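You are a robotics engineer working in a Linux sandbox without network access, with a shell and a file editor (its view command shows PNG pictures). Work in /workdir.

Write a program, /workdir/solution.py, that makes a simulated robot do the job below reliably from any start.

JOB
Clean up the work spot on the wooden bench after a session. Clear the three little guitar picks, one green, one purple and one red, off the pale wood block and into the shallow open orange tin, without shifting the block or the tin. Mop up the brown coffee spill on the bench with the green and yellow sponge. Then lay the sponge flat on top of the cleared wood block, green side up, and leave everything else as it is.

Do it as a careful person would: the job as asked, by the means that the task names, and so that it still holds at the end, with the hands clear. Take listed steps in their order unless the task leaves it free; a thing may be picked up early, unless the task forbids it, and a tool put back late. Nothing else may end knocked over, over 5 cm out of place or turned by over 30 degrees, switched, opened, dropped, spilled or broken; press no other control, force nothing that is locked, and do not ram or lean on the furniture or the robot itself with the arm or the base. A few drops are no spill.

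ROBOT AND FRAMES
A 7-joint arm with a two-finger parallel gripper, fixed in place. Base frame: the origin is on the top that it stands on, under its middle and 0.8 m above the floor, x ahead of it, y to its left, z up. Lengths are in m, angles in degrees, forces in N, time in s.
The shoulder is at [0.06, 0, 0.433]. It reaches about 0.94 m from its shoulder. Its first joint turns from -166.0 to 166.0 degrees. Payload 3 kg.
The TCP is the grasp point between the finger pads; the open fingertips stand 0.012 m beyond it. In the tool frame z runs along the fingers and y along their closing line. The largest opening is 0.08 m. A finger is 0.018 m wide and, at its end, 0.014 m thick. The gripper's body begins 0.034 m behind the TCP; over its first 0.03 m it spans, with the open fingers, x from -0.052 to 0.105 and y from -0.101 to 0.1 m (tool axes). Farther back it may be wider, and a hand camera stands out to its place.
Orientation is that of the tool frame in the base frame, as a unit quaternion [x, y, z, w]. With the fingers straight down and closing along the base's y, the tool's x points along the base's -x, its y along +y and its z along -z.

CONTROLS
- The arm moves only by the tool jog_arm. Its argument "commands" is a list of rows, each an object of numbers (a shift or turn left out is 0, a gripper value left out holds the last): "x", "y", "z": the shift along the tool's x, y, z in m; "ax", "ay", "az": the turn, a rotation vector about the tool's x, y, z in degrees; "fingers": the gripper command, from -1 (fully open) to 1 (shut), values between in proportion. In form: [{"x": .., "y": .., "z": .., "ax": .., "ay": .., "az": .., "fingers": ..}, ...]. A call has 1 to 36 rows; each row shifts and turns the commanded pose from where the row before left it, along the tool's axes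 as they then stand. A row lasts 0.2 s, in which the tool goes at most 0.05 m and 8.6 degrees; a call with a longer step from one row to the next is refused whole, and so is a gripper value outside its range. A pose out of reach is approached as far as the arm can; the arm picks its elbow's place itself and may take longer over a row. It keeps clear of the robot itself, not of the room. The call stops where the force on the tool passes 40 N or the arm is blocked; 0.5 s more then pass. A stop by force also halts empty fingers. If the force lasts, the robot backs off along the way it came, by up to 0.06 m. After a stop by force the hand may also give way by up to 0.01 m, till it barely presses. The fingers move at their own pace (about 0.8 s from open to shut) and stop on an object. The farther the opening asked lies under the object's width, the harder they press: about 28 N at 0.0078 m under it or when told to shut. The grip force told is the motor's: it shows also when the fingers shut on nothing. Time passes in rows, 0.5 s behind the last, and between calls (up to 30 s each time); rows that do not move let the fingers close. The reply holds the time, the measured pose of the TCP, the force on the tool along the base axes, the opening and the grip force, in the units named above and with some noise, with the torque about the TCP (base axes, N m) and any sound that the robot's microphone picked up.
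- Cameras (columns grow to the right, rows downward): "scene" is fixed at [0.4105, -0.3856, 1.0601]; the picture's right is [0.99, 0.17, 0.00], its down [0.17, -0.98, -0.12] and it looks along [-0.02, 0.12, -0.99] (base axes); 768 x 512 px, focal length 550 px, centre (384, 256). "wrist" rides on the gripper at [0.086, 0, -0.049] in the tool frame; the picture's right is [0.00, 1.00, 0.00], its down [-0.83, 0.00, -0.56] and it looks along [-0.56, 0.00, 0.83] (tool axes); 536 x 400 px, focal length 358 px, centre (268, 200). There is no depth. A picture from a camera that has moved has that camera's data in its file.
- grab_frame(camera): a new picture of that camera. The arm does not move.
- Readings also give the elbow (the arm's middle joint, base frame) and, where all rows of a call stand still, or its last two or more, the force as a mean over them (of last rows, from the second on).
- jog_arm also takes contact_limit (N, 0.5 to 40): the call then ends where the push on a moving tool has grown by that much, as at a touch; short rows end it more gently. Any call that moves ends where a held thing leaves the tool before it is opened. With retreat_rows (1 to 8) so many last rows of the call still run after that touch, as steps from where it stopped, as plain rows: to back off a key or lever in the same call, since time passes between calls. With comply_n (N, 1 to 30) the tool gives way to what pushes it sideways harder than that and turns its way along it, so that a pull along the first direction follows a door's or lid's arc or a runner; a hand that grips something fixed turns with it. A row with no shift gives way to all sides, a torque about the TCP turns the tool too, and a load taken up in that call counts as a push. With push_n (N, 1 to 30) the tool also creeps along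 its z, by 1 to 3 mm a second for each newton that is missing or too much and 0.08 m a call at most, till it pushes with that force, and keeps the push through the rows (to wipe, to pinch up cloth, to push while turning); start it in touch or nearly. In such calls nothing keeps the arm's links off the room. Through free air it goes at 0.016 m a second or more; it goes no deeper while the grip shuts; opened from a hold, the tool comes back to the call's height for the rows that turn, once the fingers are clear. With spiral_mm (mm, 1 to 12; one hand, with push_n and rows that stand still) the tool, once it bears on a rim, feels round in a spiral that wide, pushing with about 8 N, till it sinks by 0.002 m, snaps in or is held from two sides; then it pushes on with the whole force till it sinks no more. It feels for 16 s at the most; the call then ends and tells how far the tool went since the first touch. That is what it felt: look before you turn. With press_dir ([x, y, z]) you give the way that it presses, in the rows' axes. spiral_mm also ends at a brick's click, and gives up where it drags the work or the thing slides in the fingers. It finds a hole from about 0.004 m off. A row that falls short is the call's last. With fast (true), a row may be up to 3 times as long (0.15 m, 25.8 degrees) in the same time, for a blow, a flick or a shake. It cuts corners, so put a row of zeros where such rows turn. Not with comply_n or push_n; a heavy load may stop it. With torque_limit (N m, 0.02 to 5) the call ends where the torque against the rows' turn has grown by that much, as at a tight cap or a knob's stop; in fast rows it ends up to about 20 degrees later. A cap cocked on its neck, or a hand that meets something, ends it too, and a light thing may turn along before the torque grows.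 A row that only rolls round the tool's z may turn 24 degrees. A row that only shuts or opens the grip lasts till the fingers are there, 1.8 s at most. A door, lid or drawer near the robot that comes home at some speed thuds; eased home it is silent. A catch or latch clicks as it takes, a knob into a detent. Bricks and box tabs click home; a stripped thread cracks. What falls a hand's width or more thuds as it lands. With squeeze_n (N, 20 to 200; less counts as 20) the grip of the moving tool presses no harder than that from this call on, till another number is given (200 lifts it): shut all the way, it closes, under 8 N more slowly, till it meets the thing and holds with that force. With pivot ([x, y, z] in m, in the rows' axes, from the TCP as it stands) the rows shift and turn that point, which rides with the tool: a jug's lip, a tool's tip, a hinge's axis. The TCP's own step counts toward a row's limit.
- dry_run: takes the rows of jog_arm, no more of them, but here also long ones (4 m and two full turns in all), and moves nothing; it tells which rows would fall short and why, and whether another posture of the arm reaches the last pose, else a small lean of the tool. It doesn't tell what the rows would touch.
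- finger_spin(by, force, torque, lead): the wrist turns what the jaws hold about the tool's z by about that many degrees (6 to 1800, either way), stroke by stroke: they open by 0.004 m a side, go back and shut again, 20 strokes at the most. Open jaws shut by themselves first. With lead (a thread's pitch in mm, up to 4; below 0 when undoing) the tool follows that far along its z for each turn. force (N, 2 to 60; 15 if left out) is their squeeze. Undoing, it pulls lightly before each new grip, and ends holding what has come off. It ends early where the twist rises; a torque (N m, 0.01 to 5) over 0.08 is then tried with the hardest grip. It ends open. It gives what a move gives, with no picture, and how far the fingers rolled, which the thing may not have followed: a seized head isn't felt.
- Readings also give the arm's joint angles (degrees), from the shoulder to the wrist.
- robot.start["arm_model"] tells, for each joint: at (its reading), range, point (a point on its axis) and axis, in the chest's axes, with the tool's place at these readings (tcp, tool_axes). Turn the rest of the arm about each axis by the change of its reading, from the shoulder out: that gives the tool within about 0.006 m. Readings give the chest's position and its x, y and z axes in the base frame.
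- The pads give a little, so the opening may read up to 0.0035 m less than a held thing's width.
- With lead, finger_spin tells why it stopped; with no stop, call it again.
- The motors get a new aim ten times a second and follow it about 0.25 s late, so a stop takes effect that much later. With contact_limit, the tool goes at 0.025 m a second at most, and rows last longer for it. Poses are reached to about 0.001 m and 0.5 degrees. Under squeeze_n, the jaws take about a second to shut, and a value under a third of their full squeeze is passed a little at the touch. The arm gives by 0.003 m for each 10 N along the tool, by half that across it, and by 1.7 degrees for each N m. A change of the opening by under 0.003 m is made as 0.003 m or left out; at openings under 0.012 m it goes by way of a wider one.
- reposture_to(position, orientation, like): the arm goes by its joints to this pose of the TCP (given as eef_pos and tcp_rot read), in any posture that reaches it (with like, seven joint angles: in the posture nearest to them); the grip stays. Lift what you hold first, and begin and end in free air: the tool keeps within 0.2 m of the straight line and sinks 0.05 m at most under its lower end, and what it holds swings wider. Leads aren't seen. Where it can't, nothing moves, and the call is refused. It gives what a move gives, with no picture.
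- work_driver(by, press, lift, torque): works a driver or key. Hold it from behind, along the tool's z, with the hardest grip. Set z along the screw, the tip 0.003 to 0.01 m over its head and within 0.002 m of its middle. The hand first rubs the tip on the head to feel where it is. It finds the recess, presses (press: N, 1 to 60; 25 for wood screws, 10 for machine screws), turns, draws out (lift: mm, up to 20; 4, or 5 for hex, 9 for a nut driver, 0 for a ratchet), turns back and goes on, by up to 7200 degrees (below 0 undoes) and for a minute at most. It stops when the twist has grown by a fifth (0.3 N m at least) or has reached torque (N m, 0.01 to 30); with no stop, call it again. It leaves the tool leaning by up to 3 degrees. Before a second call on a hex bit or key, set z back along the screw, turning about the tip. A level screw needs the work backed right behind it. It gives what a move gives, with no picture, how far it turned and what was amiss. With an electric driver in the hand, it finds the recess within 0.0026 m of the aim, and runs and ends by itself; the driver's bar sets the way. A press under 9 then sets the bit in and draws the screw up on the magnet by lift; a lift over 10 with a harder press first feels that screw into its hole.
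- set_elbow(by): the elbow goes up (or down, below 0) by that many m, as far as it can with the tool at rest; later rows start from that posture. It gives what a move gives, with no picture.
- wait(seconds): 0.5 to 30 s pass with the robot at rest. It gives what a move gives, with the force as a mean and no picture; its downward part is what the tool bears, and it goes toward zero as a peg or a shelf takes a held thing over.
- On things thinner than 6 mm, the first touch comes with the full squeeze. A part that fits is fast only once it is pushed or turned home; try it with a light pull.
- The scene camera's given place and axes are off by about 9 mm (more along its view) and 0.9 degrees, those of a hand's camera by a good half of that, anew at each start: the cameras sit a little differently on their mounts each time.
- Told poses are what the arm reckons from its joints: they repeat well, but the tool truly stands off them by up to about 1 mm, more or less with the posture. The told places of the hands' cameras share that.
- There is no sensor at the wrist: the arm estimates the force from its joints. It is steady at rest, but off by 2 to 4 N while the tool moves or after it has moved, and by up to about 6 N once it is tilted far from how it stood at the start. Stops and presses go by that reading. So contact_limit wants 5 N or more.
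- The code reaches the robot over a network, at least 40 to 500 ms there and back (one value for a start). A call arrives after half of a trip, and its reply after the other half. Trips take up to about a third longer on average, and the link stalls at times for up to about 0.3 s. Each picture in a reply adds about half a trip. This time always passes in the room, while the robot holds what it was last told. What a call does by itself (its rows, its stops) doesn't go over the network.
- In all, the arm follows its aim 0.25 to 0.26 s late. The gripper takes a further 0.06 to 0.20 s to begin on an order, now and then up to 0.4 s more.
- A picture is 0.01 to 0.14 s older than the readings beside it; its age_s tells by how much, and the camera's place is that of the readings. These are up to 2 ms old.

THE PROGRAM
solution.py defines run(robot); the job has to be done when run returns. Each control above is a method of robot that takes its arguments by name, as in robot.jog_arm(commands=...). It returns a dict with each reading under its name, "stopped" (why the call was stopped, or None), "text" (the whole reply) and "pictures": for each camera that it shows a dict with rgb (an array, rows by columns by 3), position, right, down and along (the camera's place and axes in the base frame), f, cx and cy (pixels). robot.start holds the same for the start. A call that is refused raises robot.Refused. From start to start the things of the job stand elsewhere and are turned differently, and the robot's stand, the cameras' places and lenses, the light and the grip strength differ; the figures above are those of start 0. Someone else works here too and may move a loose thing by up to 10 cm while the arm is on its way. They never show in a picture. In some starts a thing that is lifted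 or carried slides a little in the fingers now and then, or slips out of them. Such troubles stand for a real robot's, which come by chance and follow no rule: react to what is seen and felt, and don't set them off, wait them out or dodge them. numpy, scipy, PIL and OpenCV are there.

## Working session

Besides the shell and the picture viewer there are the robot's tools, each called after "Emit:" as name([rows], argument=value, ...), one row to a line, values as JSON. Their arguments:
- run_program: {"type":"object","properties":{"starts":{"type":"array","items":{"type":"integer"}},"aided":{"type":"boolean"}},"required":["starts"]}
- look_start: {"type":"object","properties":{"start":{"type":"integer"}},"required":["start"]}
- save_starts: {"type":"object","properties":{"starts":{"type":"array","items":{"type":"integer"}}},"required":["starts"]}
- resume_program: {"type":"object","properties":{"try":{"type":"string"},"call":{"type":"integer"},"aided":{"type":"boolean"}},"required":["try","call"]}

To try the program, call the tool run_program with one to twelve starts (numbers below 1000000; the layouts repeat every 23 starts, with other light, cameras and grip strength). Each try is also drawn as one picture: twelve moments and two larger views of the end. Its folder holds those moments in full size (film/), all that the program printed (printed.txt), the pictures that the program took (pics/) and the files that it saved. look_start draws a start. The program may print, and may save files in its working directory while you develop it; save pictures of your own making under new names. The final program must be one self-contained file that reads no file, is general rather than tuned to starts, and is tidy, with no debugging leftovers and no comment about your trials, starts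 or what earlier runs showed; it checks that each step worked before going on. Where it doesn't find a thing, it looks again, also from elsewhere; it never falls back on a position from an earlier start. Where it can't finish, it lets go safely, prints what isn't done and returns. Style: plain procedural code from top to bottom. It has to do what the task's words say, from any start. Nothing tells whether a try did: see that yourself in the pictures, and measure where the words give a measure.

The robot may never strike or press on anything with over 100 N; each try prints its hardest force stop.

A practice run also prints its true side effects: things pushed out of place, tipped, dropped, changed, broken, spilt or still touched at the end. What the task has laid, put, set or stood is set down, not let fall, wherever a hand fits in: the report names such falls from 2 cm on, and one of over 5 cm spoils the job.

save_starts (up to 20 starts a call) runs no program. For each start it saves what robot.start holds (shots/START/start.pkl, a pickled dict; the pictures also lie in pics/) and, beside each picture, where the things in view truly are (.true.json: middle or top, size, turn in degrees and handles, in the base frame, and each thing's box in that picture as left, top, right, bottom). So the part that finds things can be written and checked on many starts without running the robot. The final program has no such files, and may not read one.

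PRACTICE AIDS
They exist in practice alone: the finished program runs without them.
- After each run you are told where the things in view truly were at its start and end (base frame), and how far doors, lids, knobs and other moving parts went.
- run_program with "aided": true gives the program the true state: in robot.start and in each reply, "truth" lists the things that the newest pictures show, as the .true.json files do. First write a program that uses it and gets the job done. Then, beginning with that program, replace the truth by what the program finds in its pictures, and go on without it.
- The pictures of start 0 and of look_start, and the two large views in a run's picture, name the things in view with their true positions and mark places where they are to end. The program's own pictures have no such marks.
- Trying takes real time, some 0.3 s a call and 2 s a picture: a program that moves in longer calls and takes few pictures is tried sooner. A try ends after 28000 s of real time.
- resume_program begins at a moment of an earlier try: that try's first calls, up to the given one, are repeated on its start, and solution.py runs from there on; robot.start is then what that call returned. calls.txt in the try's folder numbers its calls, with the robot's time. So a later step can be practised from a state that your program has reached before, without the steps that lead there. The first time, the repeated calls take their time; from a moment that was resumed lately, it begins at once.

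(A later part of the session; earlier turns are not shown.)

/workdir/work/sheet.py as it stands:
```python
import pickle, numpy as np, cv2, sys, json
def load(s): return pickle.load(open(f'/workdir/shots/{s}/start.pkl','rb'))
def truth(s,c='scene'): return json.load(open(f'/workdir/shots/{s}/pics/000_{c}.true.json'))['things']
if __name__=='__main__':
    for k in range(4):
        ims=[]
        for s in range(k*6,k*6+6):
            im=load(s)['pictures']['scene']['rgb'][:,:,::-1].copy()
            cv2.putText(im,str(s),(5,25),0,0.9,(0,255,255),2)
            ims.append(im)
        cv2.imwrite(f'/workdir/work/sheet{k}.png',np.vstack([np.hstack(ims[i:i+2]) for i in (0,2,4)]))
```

View /workdir/work/sheet0.png

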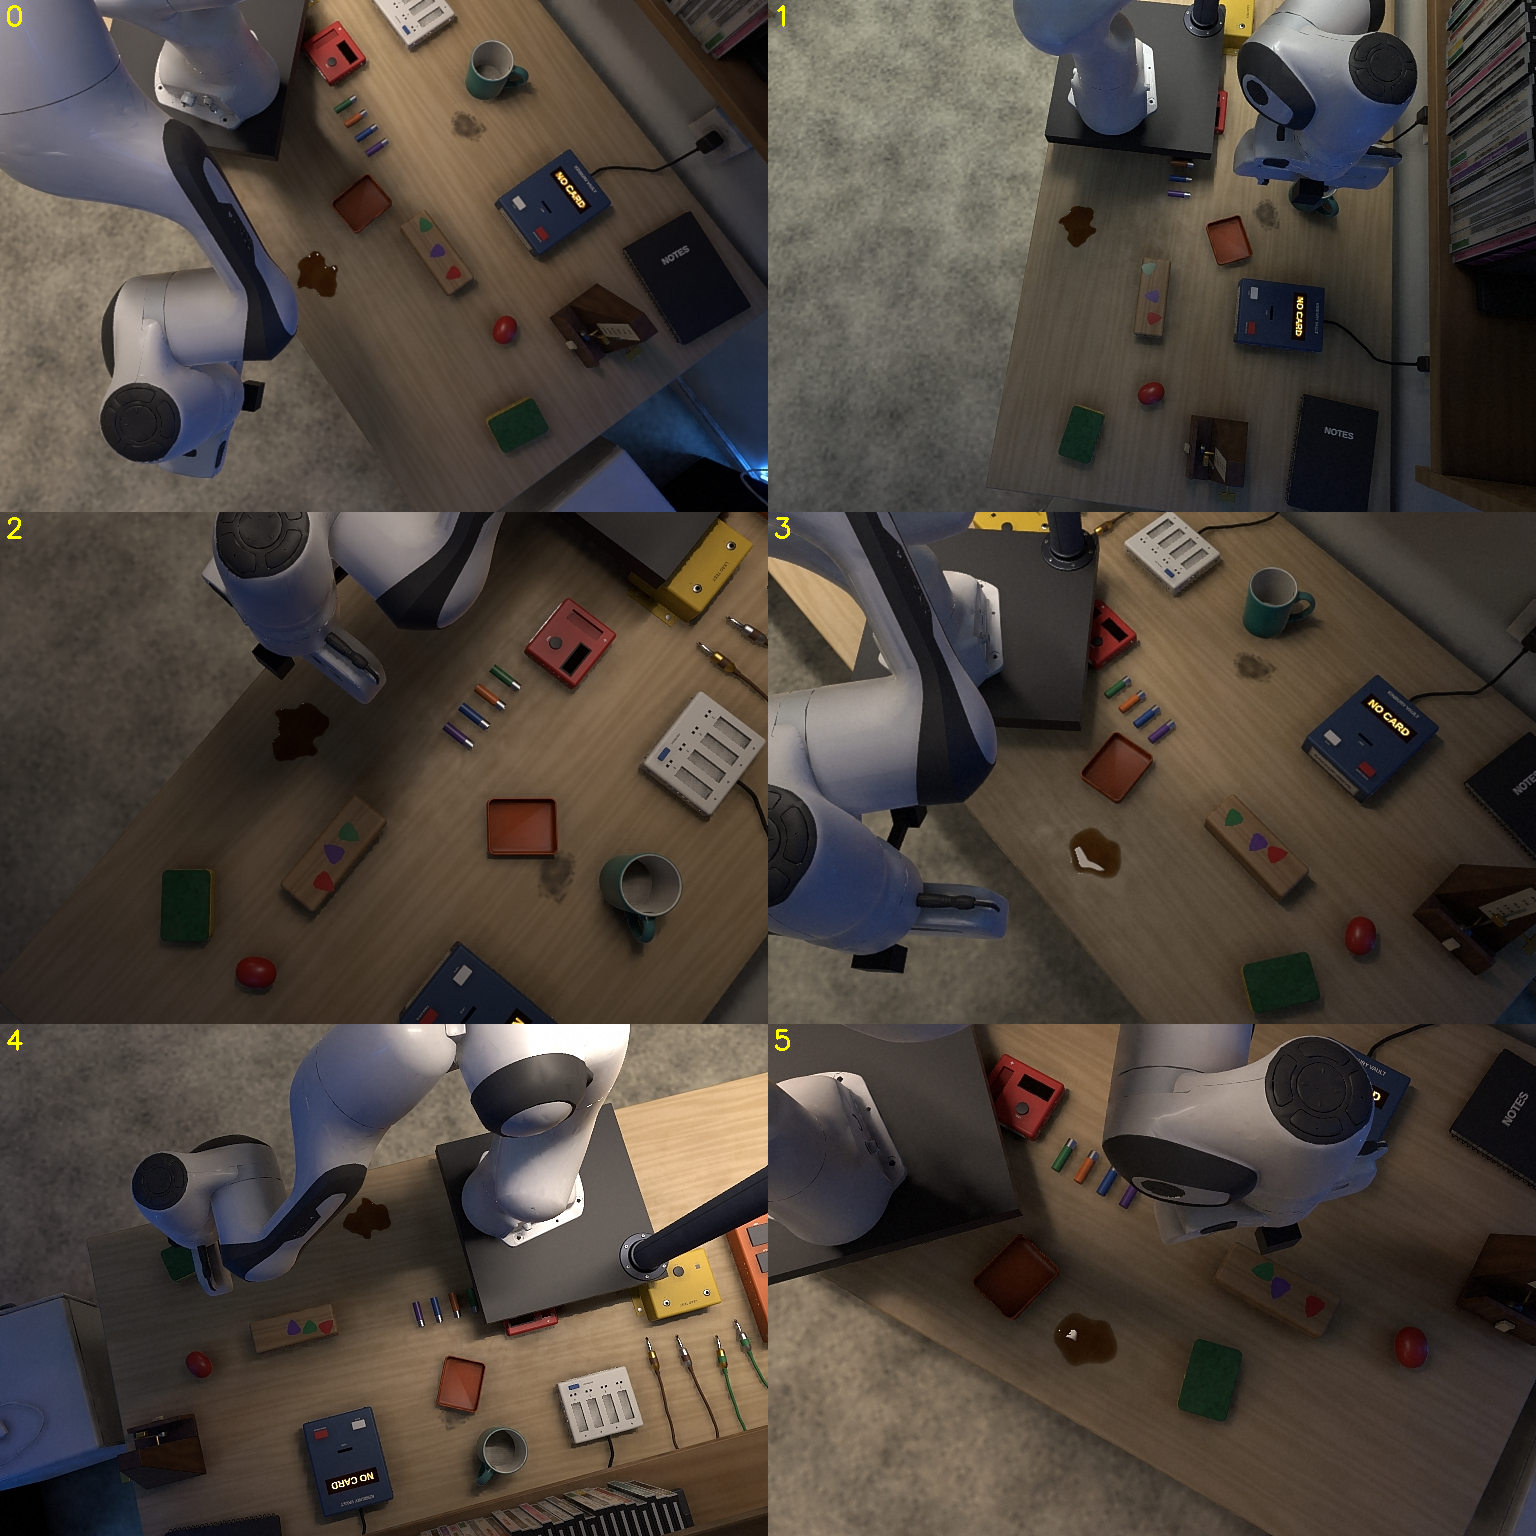

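View /workdir/work/sheet1.png

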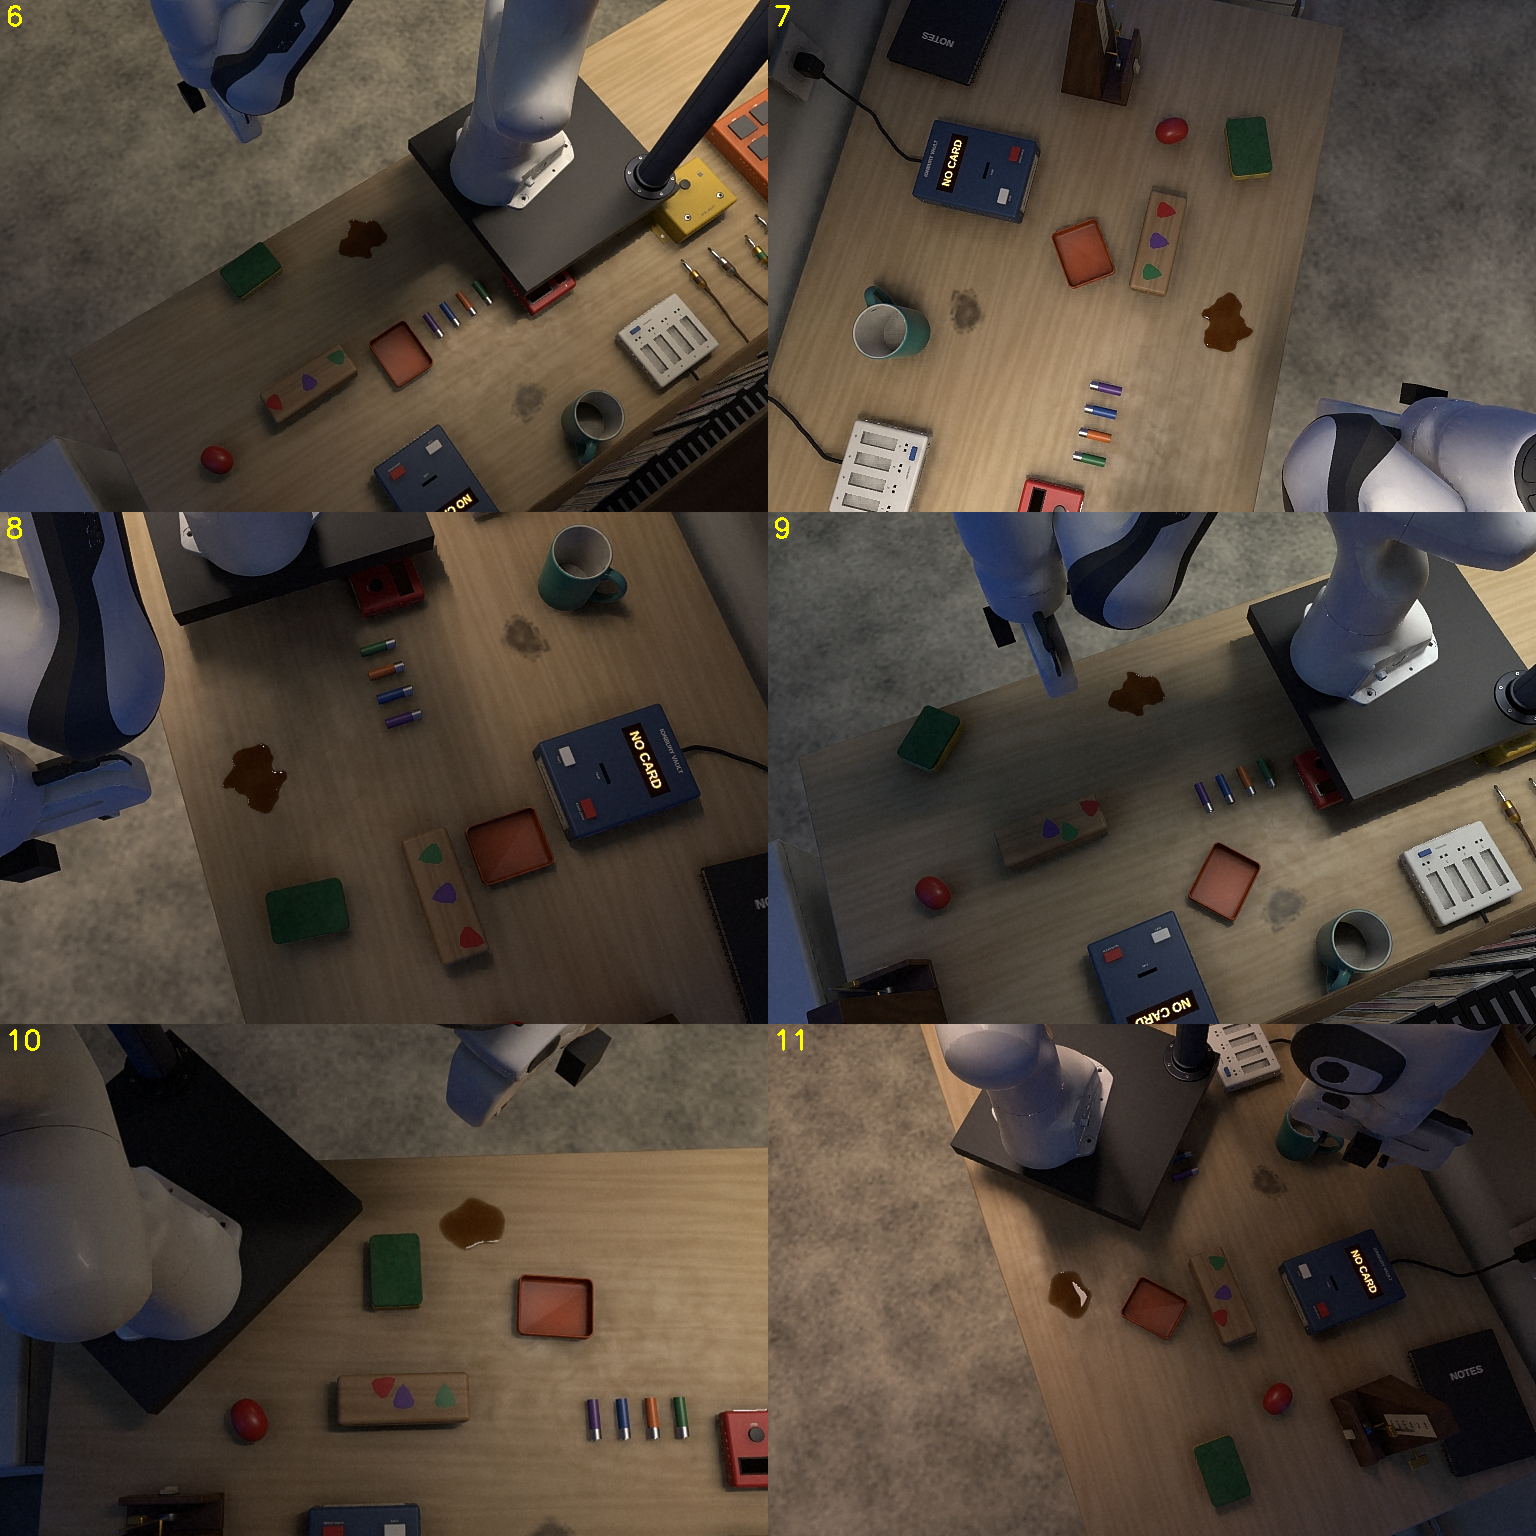

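View /workdir/work/sheet2.png

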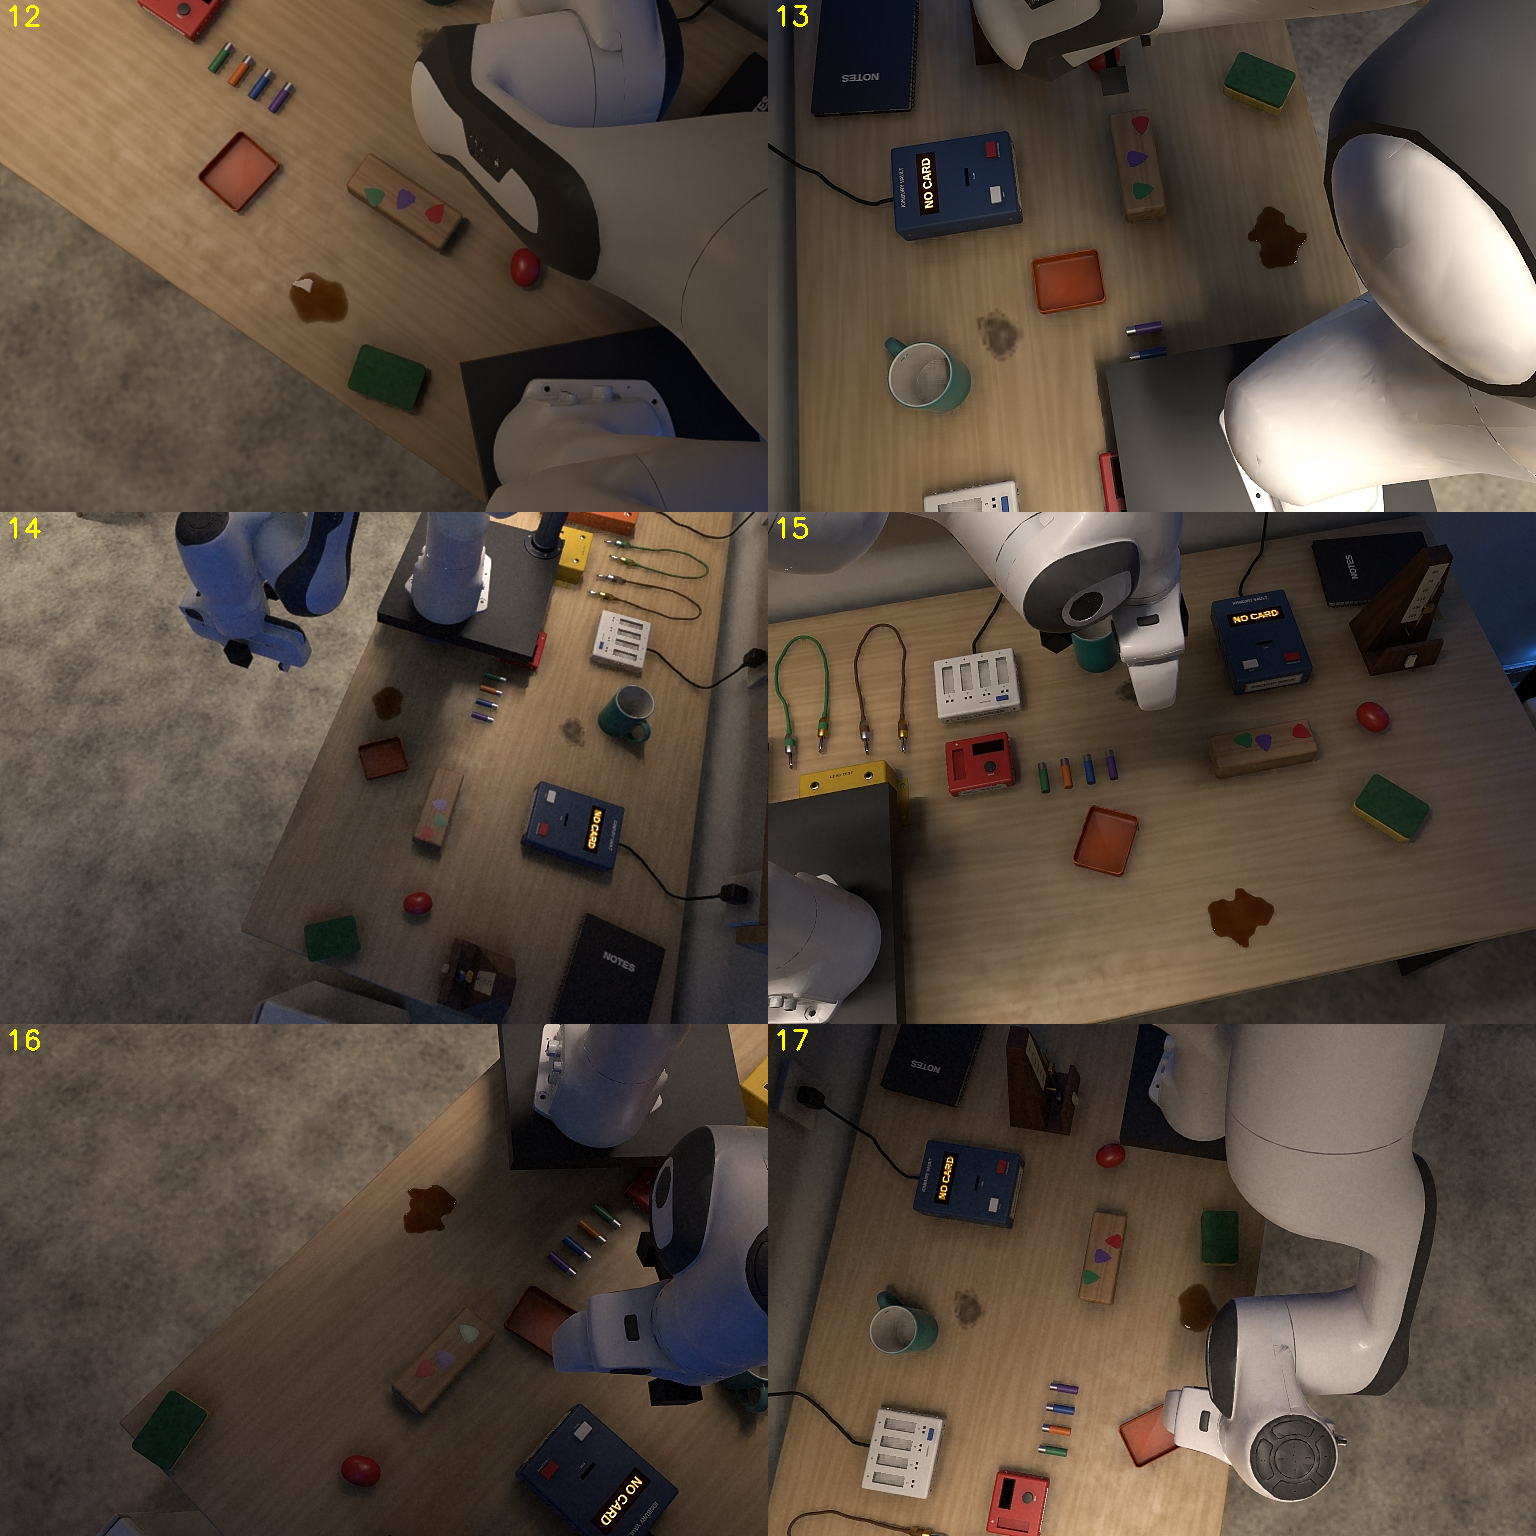

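View /workdir/work/sheet3.png

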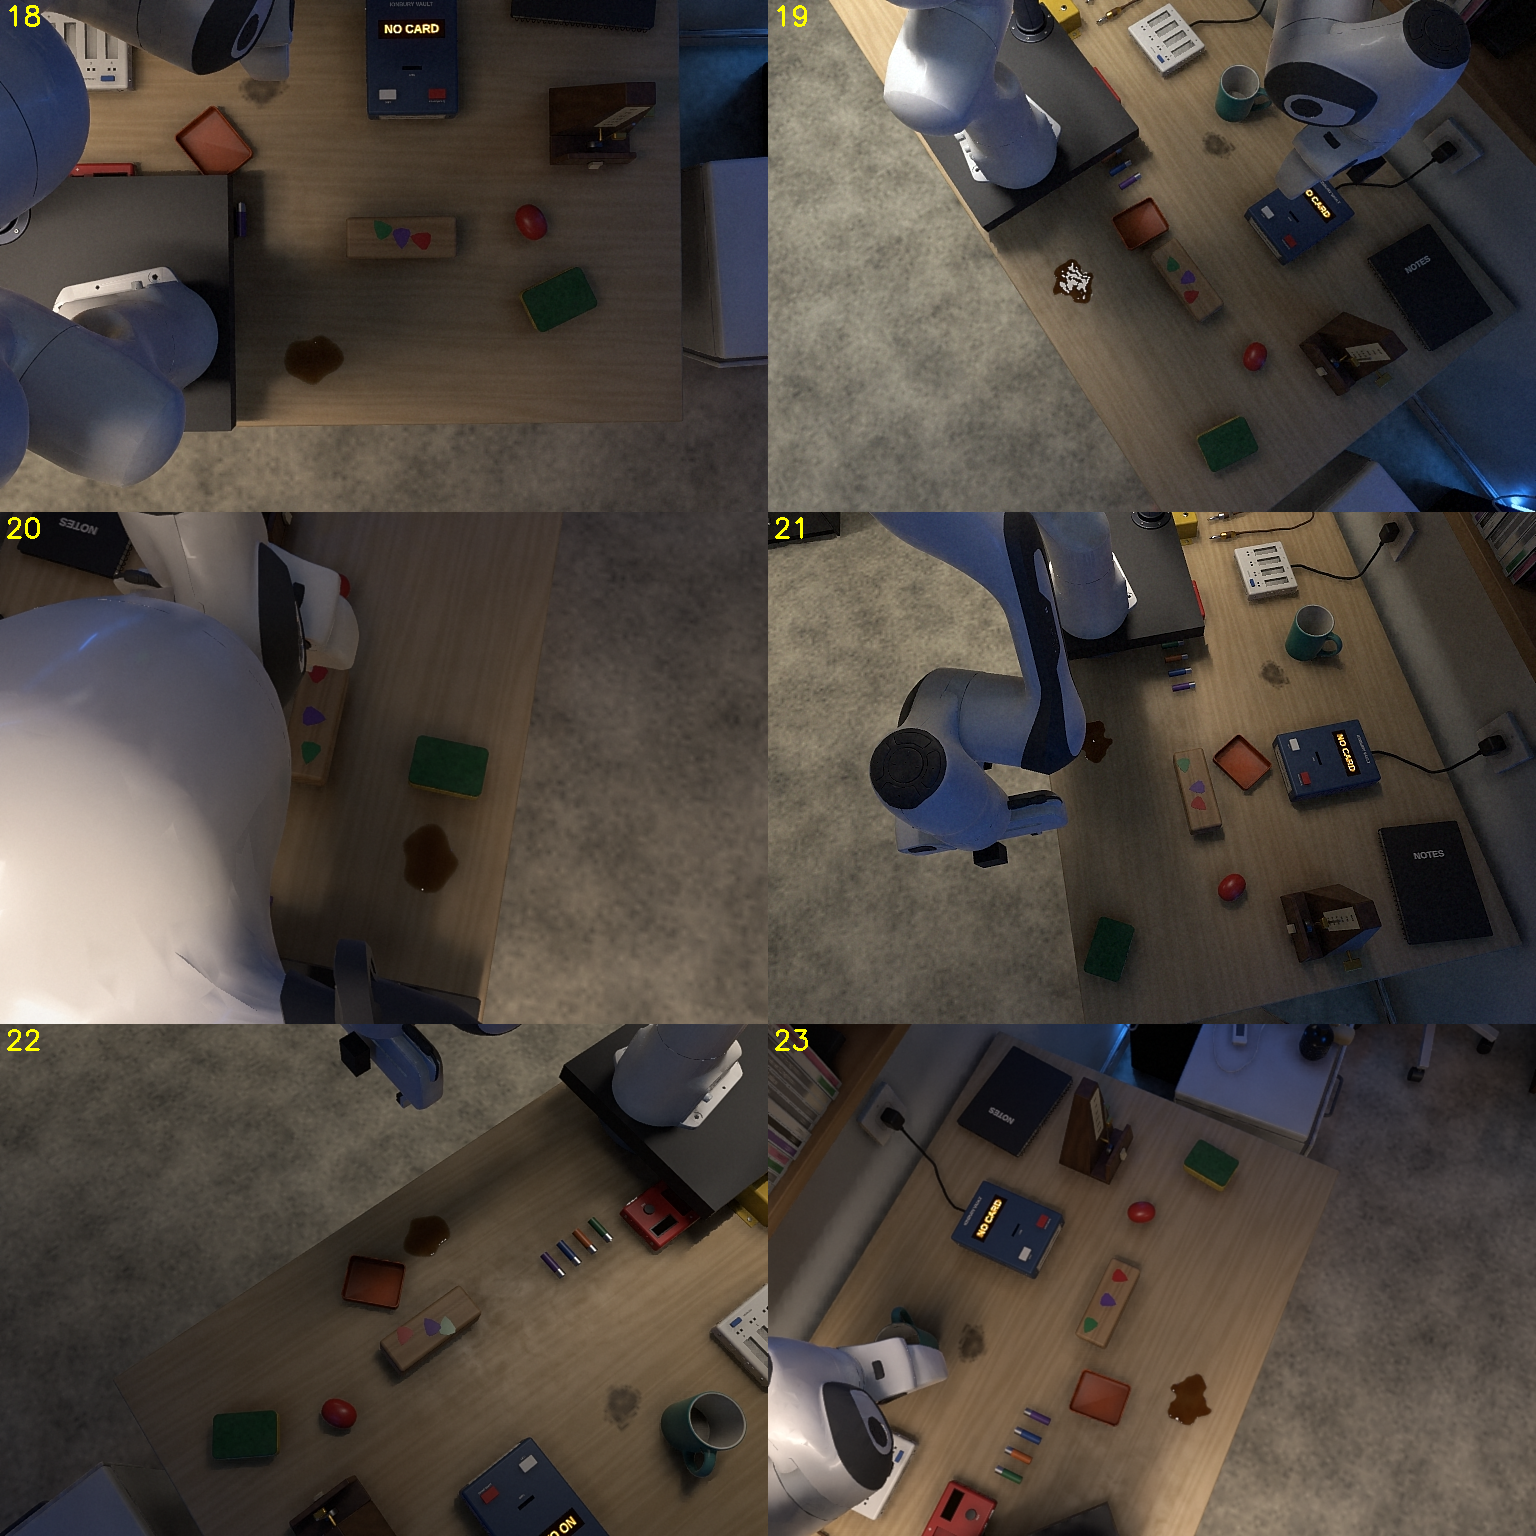

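```bash
cd /workdir; cat > work/rect.py <<'E'
from sheet import *
def rect(p,z,x0,x1,y0,y1,res):
    xs=np.arange(x0,x1,res); ys=np.arange(y1,y0,-res)
    X,Y=np.meshgrid(xs,ys); P=np.stack([X,Y,np.full_like(X,z)],-1)-p['position']
    d=P@p['along']; u=p['cx']+p['f']*(P@p['right'])/d; v=p['cy']+p['f']*(P@p['down'])/d
    return cv2.remap(p['rgb'],(u-.5).astype('f4'),(v-.5).astype('f4'),cv2.INTER_LINEAR)
if __name__=='__main__':
    ims=[]
    for s in [1,4,6,9,10,11,14,18,19,21,3,15]:
        im=rect(load(s)['pictures']['scene'],0.1,-0.3,0.4,-0.35,0.35,0.002)[:,:,::-1]
        im=np.clip((im/255.)**0.6*255,0,255).astype('u1').copy()
        for g in np.arange(-0.3,0.4,0.1):
            a=int(round((g+.3)/.002)); cv2.line(im,(a,0),(a,350),(0,255,0) if abs(g)>1e-6 else (0,0,255),1)
            a=int(round((.35-g)/.002)); cv2.line(im,(0,a),(350,a),(0,255,0) if abs(g)>1e-6 else (0,0,255),1)
        cv2.putText(im,str(s),(5,25),0,0.9,(0,255,255),2); ims.append(im[:350,:350])
    cv2.imwrite('/workdir/work/o.png',np.vstack([np.hstack(ims[i:i+4]) for i in (0,4,8)]))
E
cd work; python3 rect.py
```

```text
(no output)
```

View /workdir/work/o.png

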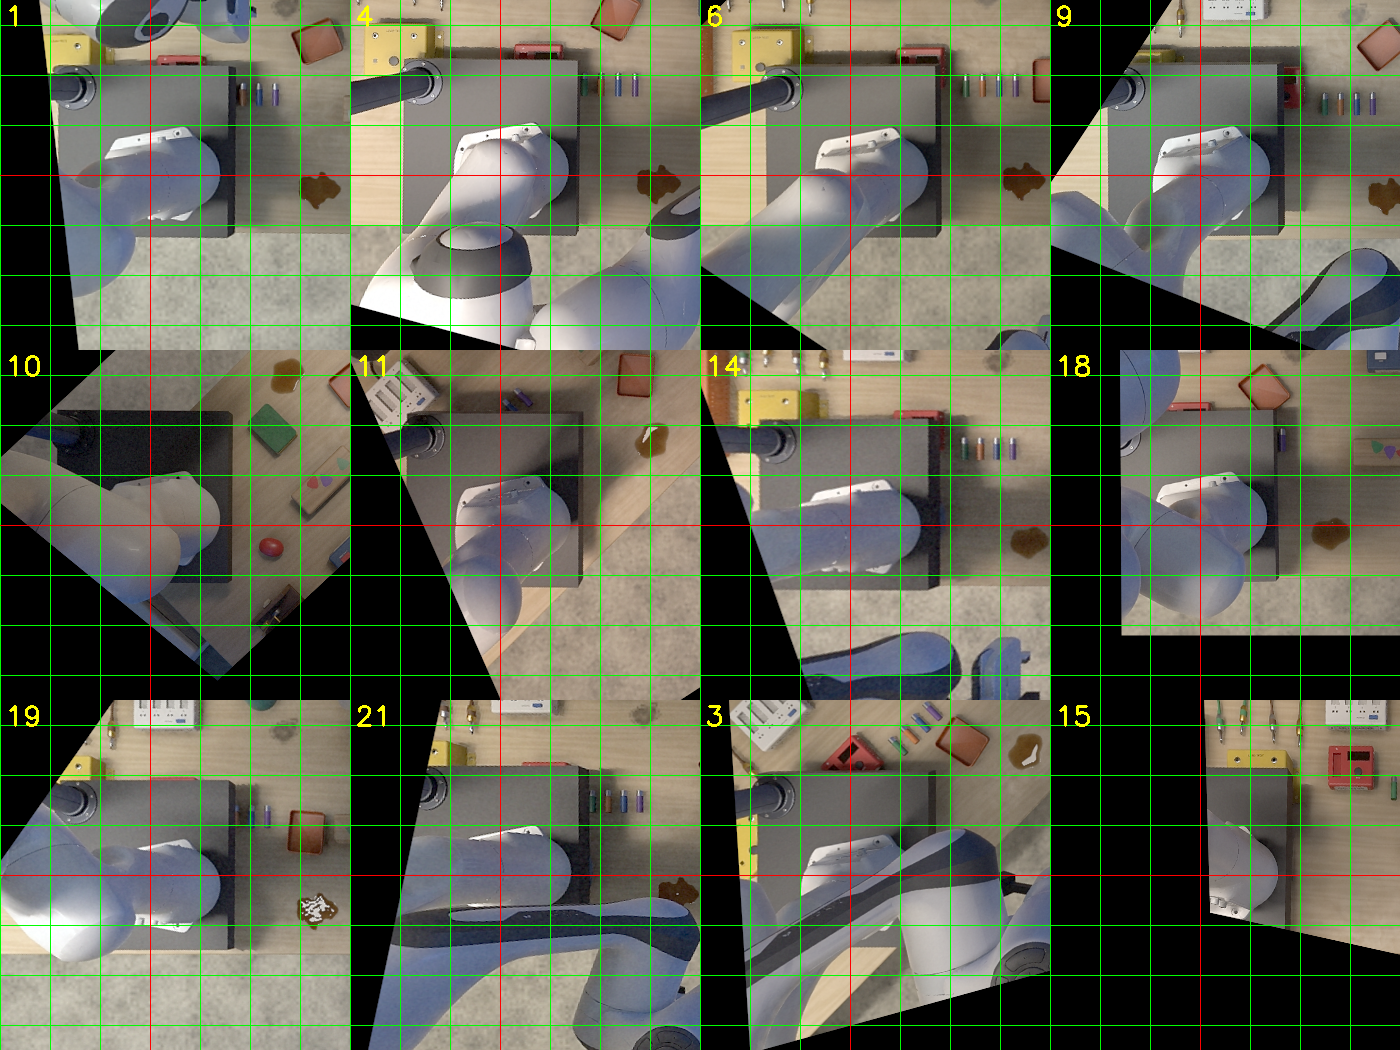

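```bash
cd /workdir; cat > work/lib0.py <<'E'
import numpy as np, time
from scipy.spatial.transform import Rotation as Rot
S={}
def upd(r,tag=''):
    S['r']=r; S['p']=np.array(r['eef_pos']); S['R']=Rot.from_quat(r['tcp_rot']).as_matrix()
    print(tag,'t',r['time'],'p',r['eef_pos'],'F',r['force'],'T',r['ft_torque'],'op',r['opening'],'gf',r['gripper_force'],'stop',r['stopped'],list(r.get('pictures',{}).keys()))
    return r
def down(yaw):
    c,s=np.cos(np.radians(yaw)),np.sin(np.radians(yaw))
    return np.array([[c,s,0],[s,-c,0],[0,0,-1.]])
def fing(w): return float(np.clip(1-2*w/0.08,-1,1))
def rows(p0,R0,p1,R1,step=0.045,ang=8):
    rv=Rot.from_matrix(R0.T@R1).as_rotvec()
    n=max(1,int(np.ceil(np.linalg.norm(p1-p0)/step)),int(np.ceil(np.degrees(np.linalg.norm(rv))/ang)))
    out=[]
    for i in range(n):
        R=R0@Rot.from_rotvec(rv*i/n).as_matrix(); d=R.T@(p1-p0)/n; a=np.degrees(rv/n)
        out.append(dict(x=d[0],y=d[1],z=d[2],ax=a[0],ay=a[1],az=a[2]))
    return [{k:float(v) for k,v in r.items()} for r in out]
def go(robot,p,R=None,w=None,step=0.045,tag='go',**kw):
    R=S['R'] if R is None else R
    rs=rows(S['p'],S['R'],np.array(p,float),R,step)
    if w is not None: rs[0]['fingers']=fing(w)
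    for i in range(0,len(rs),36): r=upd(robot.jog_arm(commands=rs[i:i+36],**kw),tag)
    return r
def grip(robot,w,**kw): return upd(robot.jog_arm(commands=[{'fingers':fing(w)}],**kw),'grip')
def things(r,n): return [t for t in r['truth'] if t['name']==n]
E
cat work/lib0.py - > solution.py <<'E'
def run(robot):
    upd(robot.start); T=robot.start
    picks=things(T,'guitar pick'); tin=things(T,'orange pick tin')[0]
    c=np.array(things(T,'wood block')[0]['centre'])
    r=go(robot,[c[0],c[1],0.2],down(180)); print(r['text'])
    robot.grab_frame(camera='wrist'); robot.grab_frame(camera='scene')
    for k,pk in enumerate(picks):
        p=np.array(pk['centre'])
        go(robot,[p[0],p[1],0.12],down(180),w=0.044)
        robot.grab_frame(camera='wrist')
        go(robot,[p[0],p[1],0.065],down(180))
        r=go(robot,[p[0],p[1],0.050],down(180),step=0.002,contact_limit=5,tag='touch'); print(r['text'])
        upd(robot.wait(seconds=0.5),'wait')
        upd(robot.jog_arm(commands=[{},{},{}]),'still')
        robot.grab_frame(camera='wrist')
        r=grip(robot,0.0); print(r['text'])
        robot.grab_frame(camera='wrist')
        go(robot,[p[0],p[1],0.12],down(180),step=0.02)
        r=robot.grab_frame(camera='wrist'); print(things(r,'guitar pick'))
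        t=np.array(tin['centre'])
        go(robot,[t[0],t[1],0.12],down(180))
        go(robot,[t[0],t[1],0.025],down(180))
        r=go(robot,[t[0],t[1],0.005],down(180),step=0.002,contact_limit=5,tag='touch')
        grip(robot,0.036)
        go(robot,[t[0],t[1],0.12],down(180))
        r=robot.grab_frame(camera='wrist'); print(things(r,'guitar pick'))
E
```

```text
(no output)
```

Emit:
run_program(starts=[8], aided=true)

```text
start 8: the program ran to its end; ended at 63 s after 54 calls; force stops 0; side effects: none; picture: runs/003_start8/film.png
truly, at the start (base frame, m): guitar pick middle [0.526, 0.078, 0.046], turned 0.0 degrees; orange pick tin middle [0.544, 0.181, 0.01], turned 0.0 degrees; guitar pick middle [0.576, 0.078, 0.046], turned 0.0 degrees; guitar pick middle [0.636, 0.093, 0.046], turned 145.0 degrees; sponge middle [0.54, -0.085, 0.016]; wood block middle [0.576, 0.08, 0.023], turned 0.0 degrees
truly, at the end (base frame, m): guitar pick middle [0.552, 0.205, 0.005], turned 40.0 degrees; orange pick tin middle [0.544, 0.181, 0.01], turned -1.0 degrees; guitar pick middle [0.577, 0.089, 0.046], turned -5.0 degrees; guitar pick middle [0.539, 0.182, 0.005], turned 104.0 degrees; sponge middle [0.54, -0.085, 0.016]; wood block middle [0.577, 0.091, 0.023], turned -4.0 degrees; backup drive erase key middle [0.535, 0.282, 0.053], slid to -0.0 (shut 0.0, open 0.002); backup drive middle [0.5, 0.34, 0.025], turned 0.0 degrees; rechargeable cell middle [0.339, 0.111, 0.006], turned 0.0 degrees; egg shaker middle [0.766, 0.1, 0.02], turned 30.0 degrees; rechargeable cell middle [0.303, 0.111, 0.006], turned 0.0 degrees; rechargeable cell middle [0.267, 0.111, 0.006], turned 0.0 degrees; metronome middle [0.856, 0.243, 0.11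], turned 0.0 degrees; rechargeable cell middle [0.231, 0.111, 0.006], turned 0.0 degrees; backup drive cord middle [0.542, 0.523, 0.034]; notebook middle [0.76, 0.465, 0.007], turned 84.0 degrees
truly, parts that move: backup drive erase key slides from 0 (shut) to 2 (open) mm: -0 at the start, -0 to 0.5 on the way, -0 at the end; backup drive copy key slides from 0 (shut) to 2 (open) mm: -0 at the start, -0 to -0 on the way, -0 at the end; metronome release switch turns from -7 (shut) to 7 (open) degrees: -7 at the start, -7 to -7 on the way, -7 at the end; metronome pendulum turns from -32 (shut) to 32 (open) degrees: -0 at the start, -0 to -0 on the way, -0 at the end
, 0.0, 0.0], [0.0, 1.0, 0.0], [0.0, 0.0, 1.0]]
stopped in row 6: the force on the tool changed by as much as was asked; the commanded pose now lies on the row's line, as far along as the tool got
wait t 49.3 p [0.6359, 0.0927, 0.0572] F [-2.5, -0.7, 0.0] T [0.12, -0.3, 0.04] op 0.044 gf 0.0 stop None []
still t 50.7 p [0.6359, 0.0927, 0.0572] F [-2.7, -0.8, 0.1] T [0.13, -0.3, 0.02] op 0.044 gf 0.0 stop None []
grip t 52.4 p [0.6359, 0.0934, 0.0575] F [-2.6, 0.1, 0.1] T [0.1, -0.35, -0.04] op 0.0229 gf 37.0 stop None []
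time: 52.4
eef_pos: [0.6359, 0.0934, 0.0575]
tcp_rot: [0.003, 1.0, -0.002, 0.0]
force: [-2.6, 0.1, 0.1]
mean force: [-2.71, -0.03, 0.07]
ft_torque: [0.1, -0.35, -0.04]
opening: 0.0229
gripper_force: 37.0
joint angles: [3.4, 45.8, 4.9, 113.7, -10.5, 20.9, 17.0]
elbow: [0.3431, 0.0237, 0.594]
joints allow a turn about the tool's z of: [150.0, -260.0]
chest position: [-0.0, 0.0001, 0.4328]
chest axes: [[1.0, 0.0, 0.0], [0.0, 1.0, 0.0], [0.0, 0.0, 1.0]]
go t 54.4 p [0.6358, 0.0923, 0.1192] F [-0.9, 0.6, -1.1] T [0.01, -0.19, -0.1] op 0.0229 gf 37.2 stop None []
[{'name': 'guitar pick', 'centre': [0.577, 0.089, 0.046], 'size': [0.026, 0.03, 0.002], 'yaw': -5.0, 'tilt': 0, 'foot_top_z': [0.045, 0.047]}, {'name': 'guitar pick', 'centre': [0.632, 0.094, 0.109], 'size': [0.026, 0.03, 0.002], 'yaw': 104.0, 'tilt': 2, 'foot_top_z': [0.108, 0.11]}]
go t 56.2 p [0.5435, 0.1805, 0.1207] F [-1.7, 0.5, -1.6] T [0.06, -0.26, 0.02] op 0.0229 gf 37.2 stop None []
go t 57.5 p [0.5449, 0.1807, 0.0246] F [0.1, 1.0, -1.9] T [-0.02, -0.03, 0.02] op 0.0229 gf 37.5 stop None []
touch t 59.5 p [0.5436, 0.1806, 0.0177] F [-0.2, -0.7, -1.5] T [0.23, -0.08, -0.01] op 0.0229 gf 37.0 stop stopped in row 6: the force on the tool changed by as much as was asked; the commanded pose now lies on the row's line, as far along as the tool got []
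grip t 60.8 p [0.5437, 0.1805, 0.018] F [-0.4, -0.8, -1.5] T [0.15, -0.07, 0.05] op 0.0359 gf 0.1 stop None []
go t 62.2 p [0.543, 0.182, 0.1196] F [0.0, 0.6, -0.4] T [0.11, -0.22, 0.0] op 0.0359 gf 0.1 stop None []
[{'name': 'guitar pick', 'centre': [0.552, 0.205, 0.005], 'size': [0.026, 0.03, 0.002], 'yaw': 40.0, 'tilt': 180, 'foot_top_z': [0.004, 0.006]}, {'name': 'guitar pick', 'centre': [0.577, 0.089, 0.046], 'size': [0.026, 0.03, 0.002], 'yaw': -5.0, 'tilt': 0, 'foot_top_z': [0.045, 0.047]}, {'name': 'guitar pick', 'centre': [0.539, 0.182, 0.005], 'size': [0.026, 0.03, 0.002], 'yaw': 104.0, 'tilt': 0, 'foot_top_z': [0.004, 0.006]}]
```

```bash
cd /workdir/runs/003_start8; ls . pics film; grep -E " t [0-9]" printed.txt | cut -c1-170; grep name printed.txt | cut -c1-500
```

```text
.:
calls.txt
film
film.png
pics
printed.txt
solution.py

film:
00_0s.png
01_3s.png
02_8s.png
03_13s.png
04_20s.png
05_26s.png
06_38s.png
07_44s.png
08_51s.png
09_56s.png
10_62s.png
11_63s.png

pics:
000_scene.json
000_scene.png
000_wrist.json
000_wrist.png
002_wrist.json
002_wrist.png
003_scene.json
003_scene.png
005_wrist.json
005_wrist.png
011_wrist.json
011_wrist.png
013_wrist.json
013_wrist.png
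016_wrist.json
016_wrist.png
023_wrist.json
023_wrist.png
025_wrist.json
025_wrist.png
031_wrist.json
031_wrist.png
034_wrist.json
034_wrist.png
036_wrist.json
036_wrist.png
043_wrist.json
043_wrist.png
046_wrist.json
046_wrist.png
052_wrist.json
052_wrist.png
054_wrist.json
054_wrist.png
056_wrist.json
056_wrist.png
064_wrist.json
064_wrist.png
 t 0.0 p [0.4158, -0.2505, 0.2941] F [0.0, 0.0, 0.0] T [0.0, 0.0, 0.0] op 0.0799 gf 0.1 stop None ['scene', 'wrist']
go t 2.6 p [0.5755, 0.0798, 0.1993] F [-1.3, 0.0, 0.0] T [0.03, -0.26, -0.08] op 0.0799 gf 0.1 stop None []
go t 4.8 p [0.526, 0.0781, 0.1204] F [-2.4, -0.3, -0.5] T [0.1, -0.29, 0.03] op 0.044 gf 0.2 stop None []
go t 6.3 p [0.5262, 0.078, 0.0644] F [-1.6, 0.9, -1.7] T [-0.02, -0.22, 0.08] op 0.044 gf 0.1 stop None []
touch t 8.4 p [0.5262, 0.0774, 0.0573] F [-1.1, -0.4, -1.1] T [0.19, -0.22, 0.07] op 0.044 gf 0.3 stop stopped in row 7: the force on the tool changed by as much as was a
wait t 9.7 p [0.5262, 0.0774, 0.0573] F [-1.2, -0.4, -1.6] T [0.19, -0.25, 0.08] op 0.044 gf 0.8 stop None []
still t 11.0 p [0.5262, 0.0774, 0.0573] F [-1.0, -0.4, -1.4] T [0.18, -0.23, 0.09] op 0.044 gf 0.0 stop None []
grip t 13.2 p [0.5293, 0.0763, 0.0642] F [0.6, -4.7, 14.2] T [0.4, -0.18, -0.06] op 0.0096 gf 37.0 stop None []
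go t 14.9 p [0.5226, 0.0791, 0.103] F [-0.8, -0.2, -0.9] T [0.15, -0.18, 0.01] op 0.0 gf 27.0 stop stopped in row 3: the held thing left the tool; the commanded pose is n
go t 16.6 p [0.5442, 0.1813, 0.1197] F [-2.6, 1.1, -1.8] T [-0.12, -0.5, 0.0] op 0.0 gf 26.7 stop None []
go t 18.0 p [0.5436, 0.1812, 0.0255] F [-0.5, 1.2, -0.2] T [-0.05, 0.01, 0.01] op 0.0 gf 26.9 stop None []
touch t 20.1 p [0.5437, 0.1809, 0.0177] F [0.0, 0.4, 1.8] T [0.25, -0.13, -0.01] op 0.0 gf 27.7 stop stopped in row 7: the force on the tool changed by as much as was ask
grip t 21.5 p [0.5436, 0.1808, 0.0179] F [0.3, -0.3, 0.2] T [0.19, -0.1, -0.06] op 0.0359 gf 0.1 stop None []
go t 22.9 p [0.5442, 0.1815, 0.1188] F [-1.9, -0.3, -0.6] T [0.17, -0.27, -0.01] op 0.0359 gf 0.0 stop None []
go t 24.6 p [0.5761, 0.0784, 0.1199] F [-0.8, 0.4, -1.7] T [0.03, -0.23, 0.11] op 0.044 gf 0.0 stop None []
go t 26.2 p [0.5766, 0.0783, 0.0652] F [-2.0, 0.0, 0.6] T [0.1, -0.36, 0.02] op 0.044 gf 0.1 stop None []
touch t 28.1 p [0.5766, 0.0783, 0.059] F [-0.4, -1.0, 1.7] T [0.22, -0.07, 0.0] op 0.044 gf 0.0 stop stopped in row 6: the force on the tool changed by as much as was ask
wait t 29.3 p [0.5766, 0.0782, 0.059] F [-0.4, -1.1, 1.6] T [0.22, -0.08, -0.01] op 0.044 gf 0.1 stop None []
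still t 30.7 p [0.5766, 0.0782, 0.059] F [-0.2, -1.2, 1.3] T [0.21, -0.08, 0.0] op 0.044 gf 0.0 stop None []
grip t 32.4 p [0.5765, 0.0779, 0.059] F [-0.2, -0.6, 0.3] T [0.2, -0.04, 0.04] op 0.0 gf 27.5 stop None []
go t 34.5 p [0.576, 0.0776, 0.1202] F [-0.8, -0.1, -0.8] T [0.06, -0.14, -0.01] op 0.0 gf 27.0 stop None []
go t 36.3 p [0.5436, 0.1812, 0.12] F [0.8, -0.1, -1.0] T [0.06, 0.07, -0.03] op 0.0 gf 26.9 stop None []
go t 37.8 p [0.5446, 0.1813, 0.0248] F [-1.1, 0.8, 1.0] T [-0.04, -0.29, 0.04] op 0.0 gf 27.0 stop None []
touch t 39.8 p [0.5444, 0.1809, 0.0179] F [-0.5, 0.8, 1.4] T [0.07, -0.1, 0.06] op 0.0 gf 26.7 stop stopped in row 6: the force on the tool changed by as much as was aske
grip t 41.1 p [0.5444, 0.1808, 0.018] F [-0.7, 1.2, 0.5] T [0.01, -0.11, 0.08] op 0.0359 gf 0.0 stop None []
go t 42.5 p [0.5429, 0.1828, 0.1195] F [-0.1, 0.7, -0.3] T [0.01, -0.09, 0.01] op 0.0359 gf 0.2 stop None []
go t 44.4 p [0.6367, 0.092, 0.1202] F [-0.1, 0.6, -0.9] T [0.01, -0.18, -0.01] op 0.044 gf 0.0 stop None []
go t 46.0 p [0.6359, 0.0942, 0.0653] F [-2.0, -0.5, -0.9] T [0.02, -0.28, 0.04] op 0.044 gf 0.0 stop None []
touch t 48.1 p [0.6358, 0.0927, 0.0572] F [-2.8, -0.6, 0.3] T [0.08, -0.3, 0.04] op 0.044 gf 0.1 stop stopped in row 6: the force on the tool changed by as much as was as
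wait t 49.3 p [0.6359, 0.0927, 0.0572] F [-2.5, -0.7, 0.0] T [0.12, -0.3, 0.04] op 0.044 gf 0.0 stop None []
still t 50.7 p [0.6359, 0.0927, 0.0572] F [-2.7, -0.8, 0.1] T [0.13, -0.3, 0.02] op 0.044 gf 0.0 stop None []
grip t 52.4 p [0.6359, 0.0934, 0.0575] F [-2.6, 0.1, 0.1] T [0.1, -0.35, -0.04] op 0.0229 gf 37.0 stop None []
go t 54.4 p [0.6358, 0.0923, 0.1192] F [-0.9, 0.6, -1.1] T [0.01, -0.19, -0.1] op 0.0229 gf 37.2 stop None []
go t 56.2 p [0.5435, 0.1805, 0.1207] F [-1.7, 0.5, -1.6] T [0.06, -0.26, 0.02] op 0.0229 gf 37.2 stop None []
go t 57.5 p [0.5449, 0.1807, 0.0246] F [0.1, 1.0, -1.9] T [-0.02, -0.03, 0.02] op 0.0229 gf 37.5 stop None []
touch t 59.5 p [0.5436, 0.1806, 0.0177] F [-0.2, -0.7, -1.5] T [0.23, -0.08, -0.01] op 0.0229 gf 37.0 stop stopped in row 6: the force on the tool changed by as much as w
grip t 60.8 p [0.5437, 0.1805, 0.018] F [-0.4, -0.8, -1.5] T [0.15, -0.07, 0.05] op 0.0359 gf 0.1 stop None []
go t 62.2 p [0.543, 0.182, 0.1196] F [0.0, 0.6, -0.4] T [0.11, -0.22, 0.0] op 0.0359 gf 0.1 stop None []
[{'name': 'guitar pick', 'centre': [0.551, 0.205, 0.005], 'size': [0.026, 0.03, 0.002], 'yaw': 39.0, 'tilt': 180, 'foot_top_z': [0.004, 0.006]}, {'name': 'guitar pick', 'centre': [0.576, 0.094, 0.046], 'size': [0.026, 0.03, 0.002], 'yaw': -6.0, 'tilt': 0, 'foot_top_z': [0.045, 0.047]}, {'name': 'guitar pick', 'centre': [0.637, 0.102, 0.046], 'size': [0.026, 0.03, 0.002], 'yaw': 141.0, 'tilt': 0, 'foot_top_z': [0.045, 0.047]}]
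[{'name': 'guitar pick', 'centre': [0.552, 0.205, 0.005], 'size': [0.026, 0.03, 0.002], 'yaw': 39.0, 'tilt': 180, 'foot_top_z': [0.004, 0.006]}, {'name': 'guitar pick', 'centre': [0.576, 0.094, 0.046], 'size': [0.026, 0.03, 0.002], 'yaw': -6.0, 'tilt': 0, 'foot_top_z': [0.045, 0.047]}, {'name': 'guitar pick', 'centre': [0.637, 0.102, 0.046], 'size': [0.026, 0.03, 0.002], 'yaw': 141.0, 'tilt': 0, 'foot_top_z': [0.045, 0.047]}]
[{'name': 'guitar pick', 'centre': [0.552, 0.205, 0.005], 'size': [0.026, 0.03, 0.002], 'yaw': 39.0, 'tilt': 180, 'foot_top_z': [0.004, 0.006]}, {'name': 'guitar pick', 'centre': [0.576, 0.089, 0.046], 'size': [0.026, 0.03, 0.002], 'yaw': -5.0, 'tilt': 0, 'foot_top_z': [0.045, 0.047]}, {'name': 'guitar pick', 'centre': [0.637, 0.102, 0.046], 'size': [0.026, 0.03, 0.002], 'yaw': 141.0, 'tilt': 1, 'foot_top_z': [0.045, 0.047]}]
[{'name': 'guitar pick', 'centre': [0.552, 0.205, 0.005], 'size': [0.026, 0.03, 0.002], 'yaw': 40.0, 'tilt': 180, 'foot_top_z': [0.004, 0.006]}, {'name': 'guitar pick', 'centre': [0.576, 0.089, 0.046], 'size': [0.026, 0.03, 0.002], 'yaw': -5.0, 'tilt': 0, 'foot_top_z': [0.045, 0.047]}, {'name': 'guitar pick', 'centre': [0.637, 0.102, 0.046], 'size': [0.026, 0.03, 0.002], 'yaw': 141.0, 'tilt': 1, 'foot_top_z': [0.045, 0.047]}]
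[{'name': 'guitar pick', 'centre': [0.577, 0.089, 0.046], 'size': [0.026, 0.03, 0.002], 'yaw': -5.0, 'tilt': 0, 'foot_top_z': [0.045, 0.047]}, {'name': 'guitar pick', 'centre': [0.632, 0.094, 0.109], 'size': [0.026, 0.03, 0.002], 'yaw': 104.0, 'tilt': 2, 'foot_top_z': [0.108, 0.11]}]
[{'name': 'guitar pick', 'centre': [0.552, 0.205, 0.005], 'size': [0.026, 0.03, 0.002], 'yaw': 40.0, 'tilt': 180, 'foot_top_z': [0.004, 0.006]}, {'name': 'guitar pick', 'centre': [0.577, 0.089, 0.046], 'size': [0.026, 0.03, 0.002], 'yaw': -5.0, 'tilt': 0, 'foot_top_z': [0.045, 0.047]}, {'name': 'guitar pick', 'centre': [0.539, 0.182, 0.005], 'size': [0.026, 0.03, 0.002], 'yaw': 104.0, 'tilt': 0, 'foot_top_z': [0.004, 0.006]}]
```

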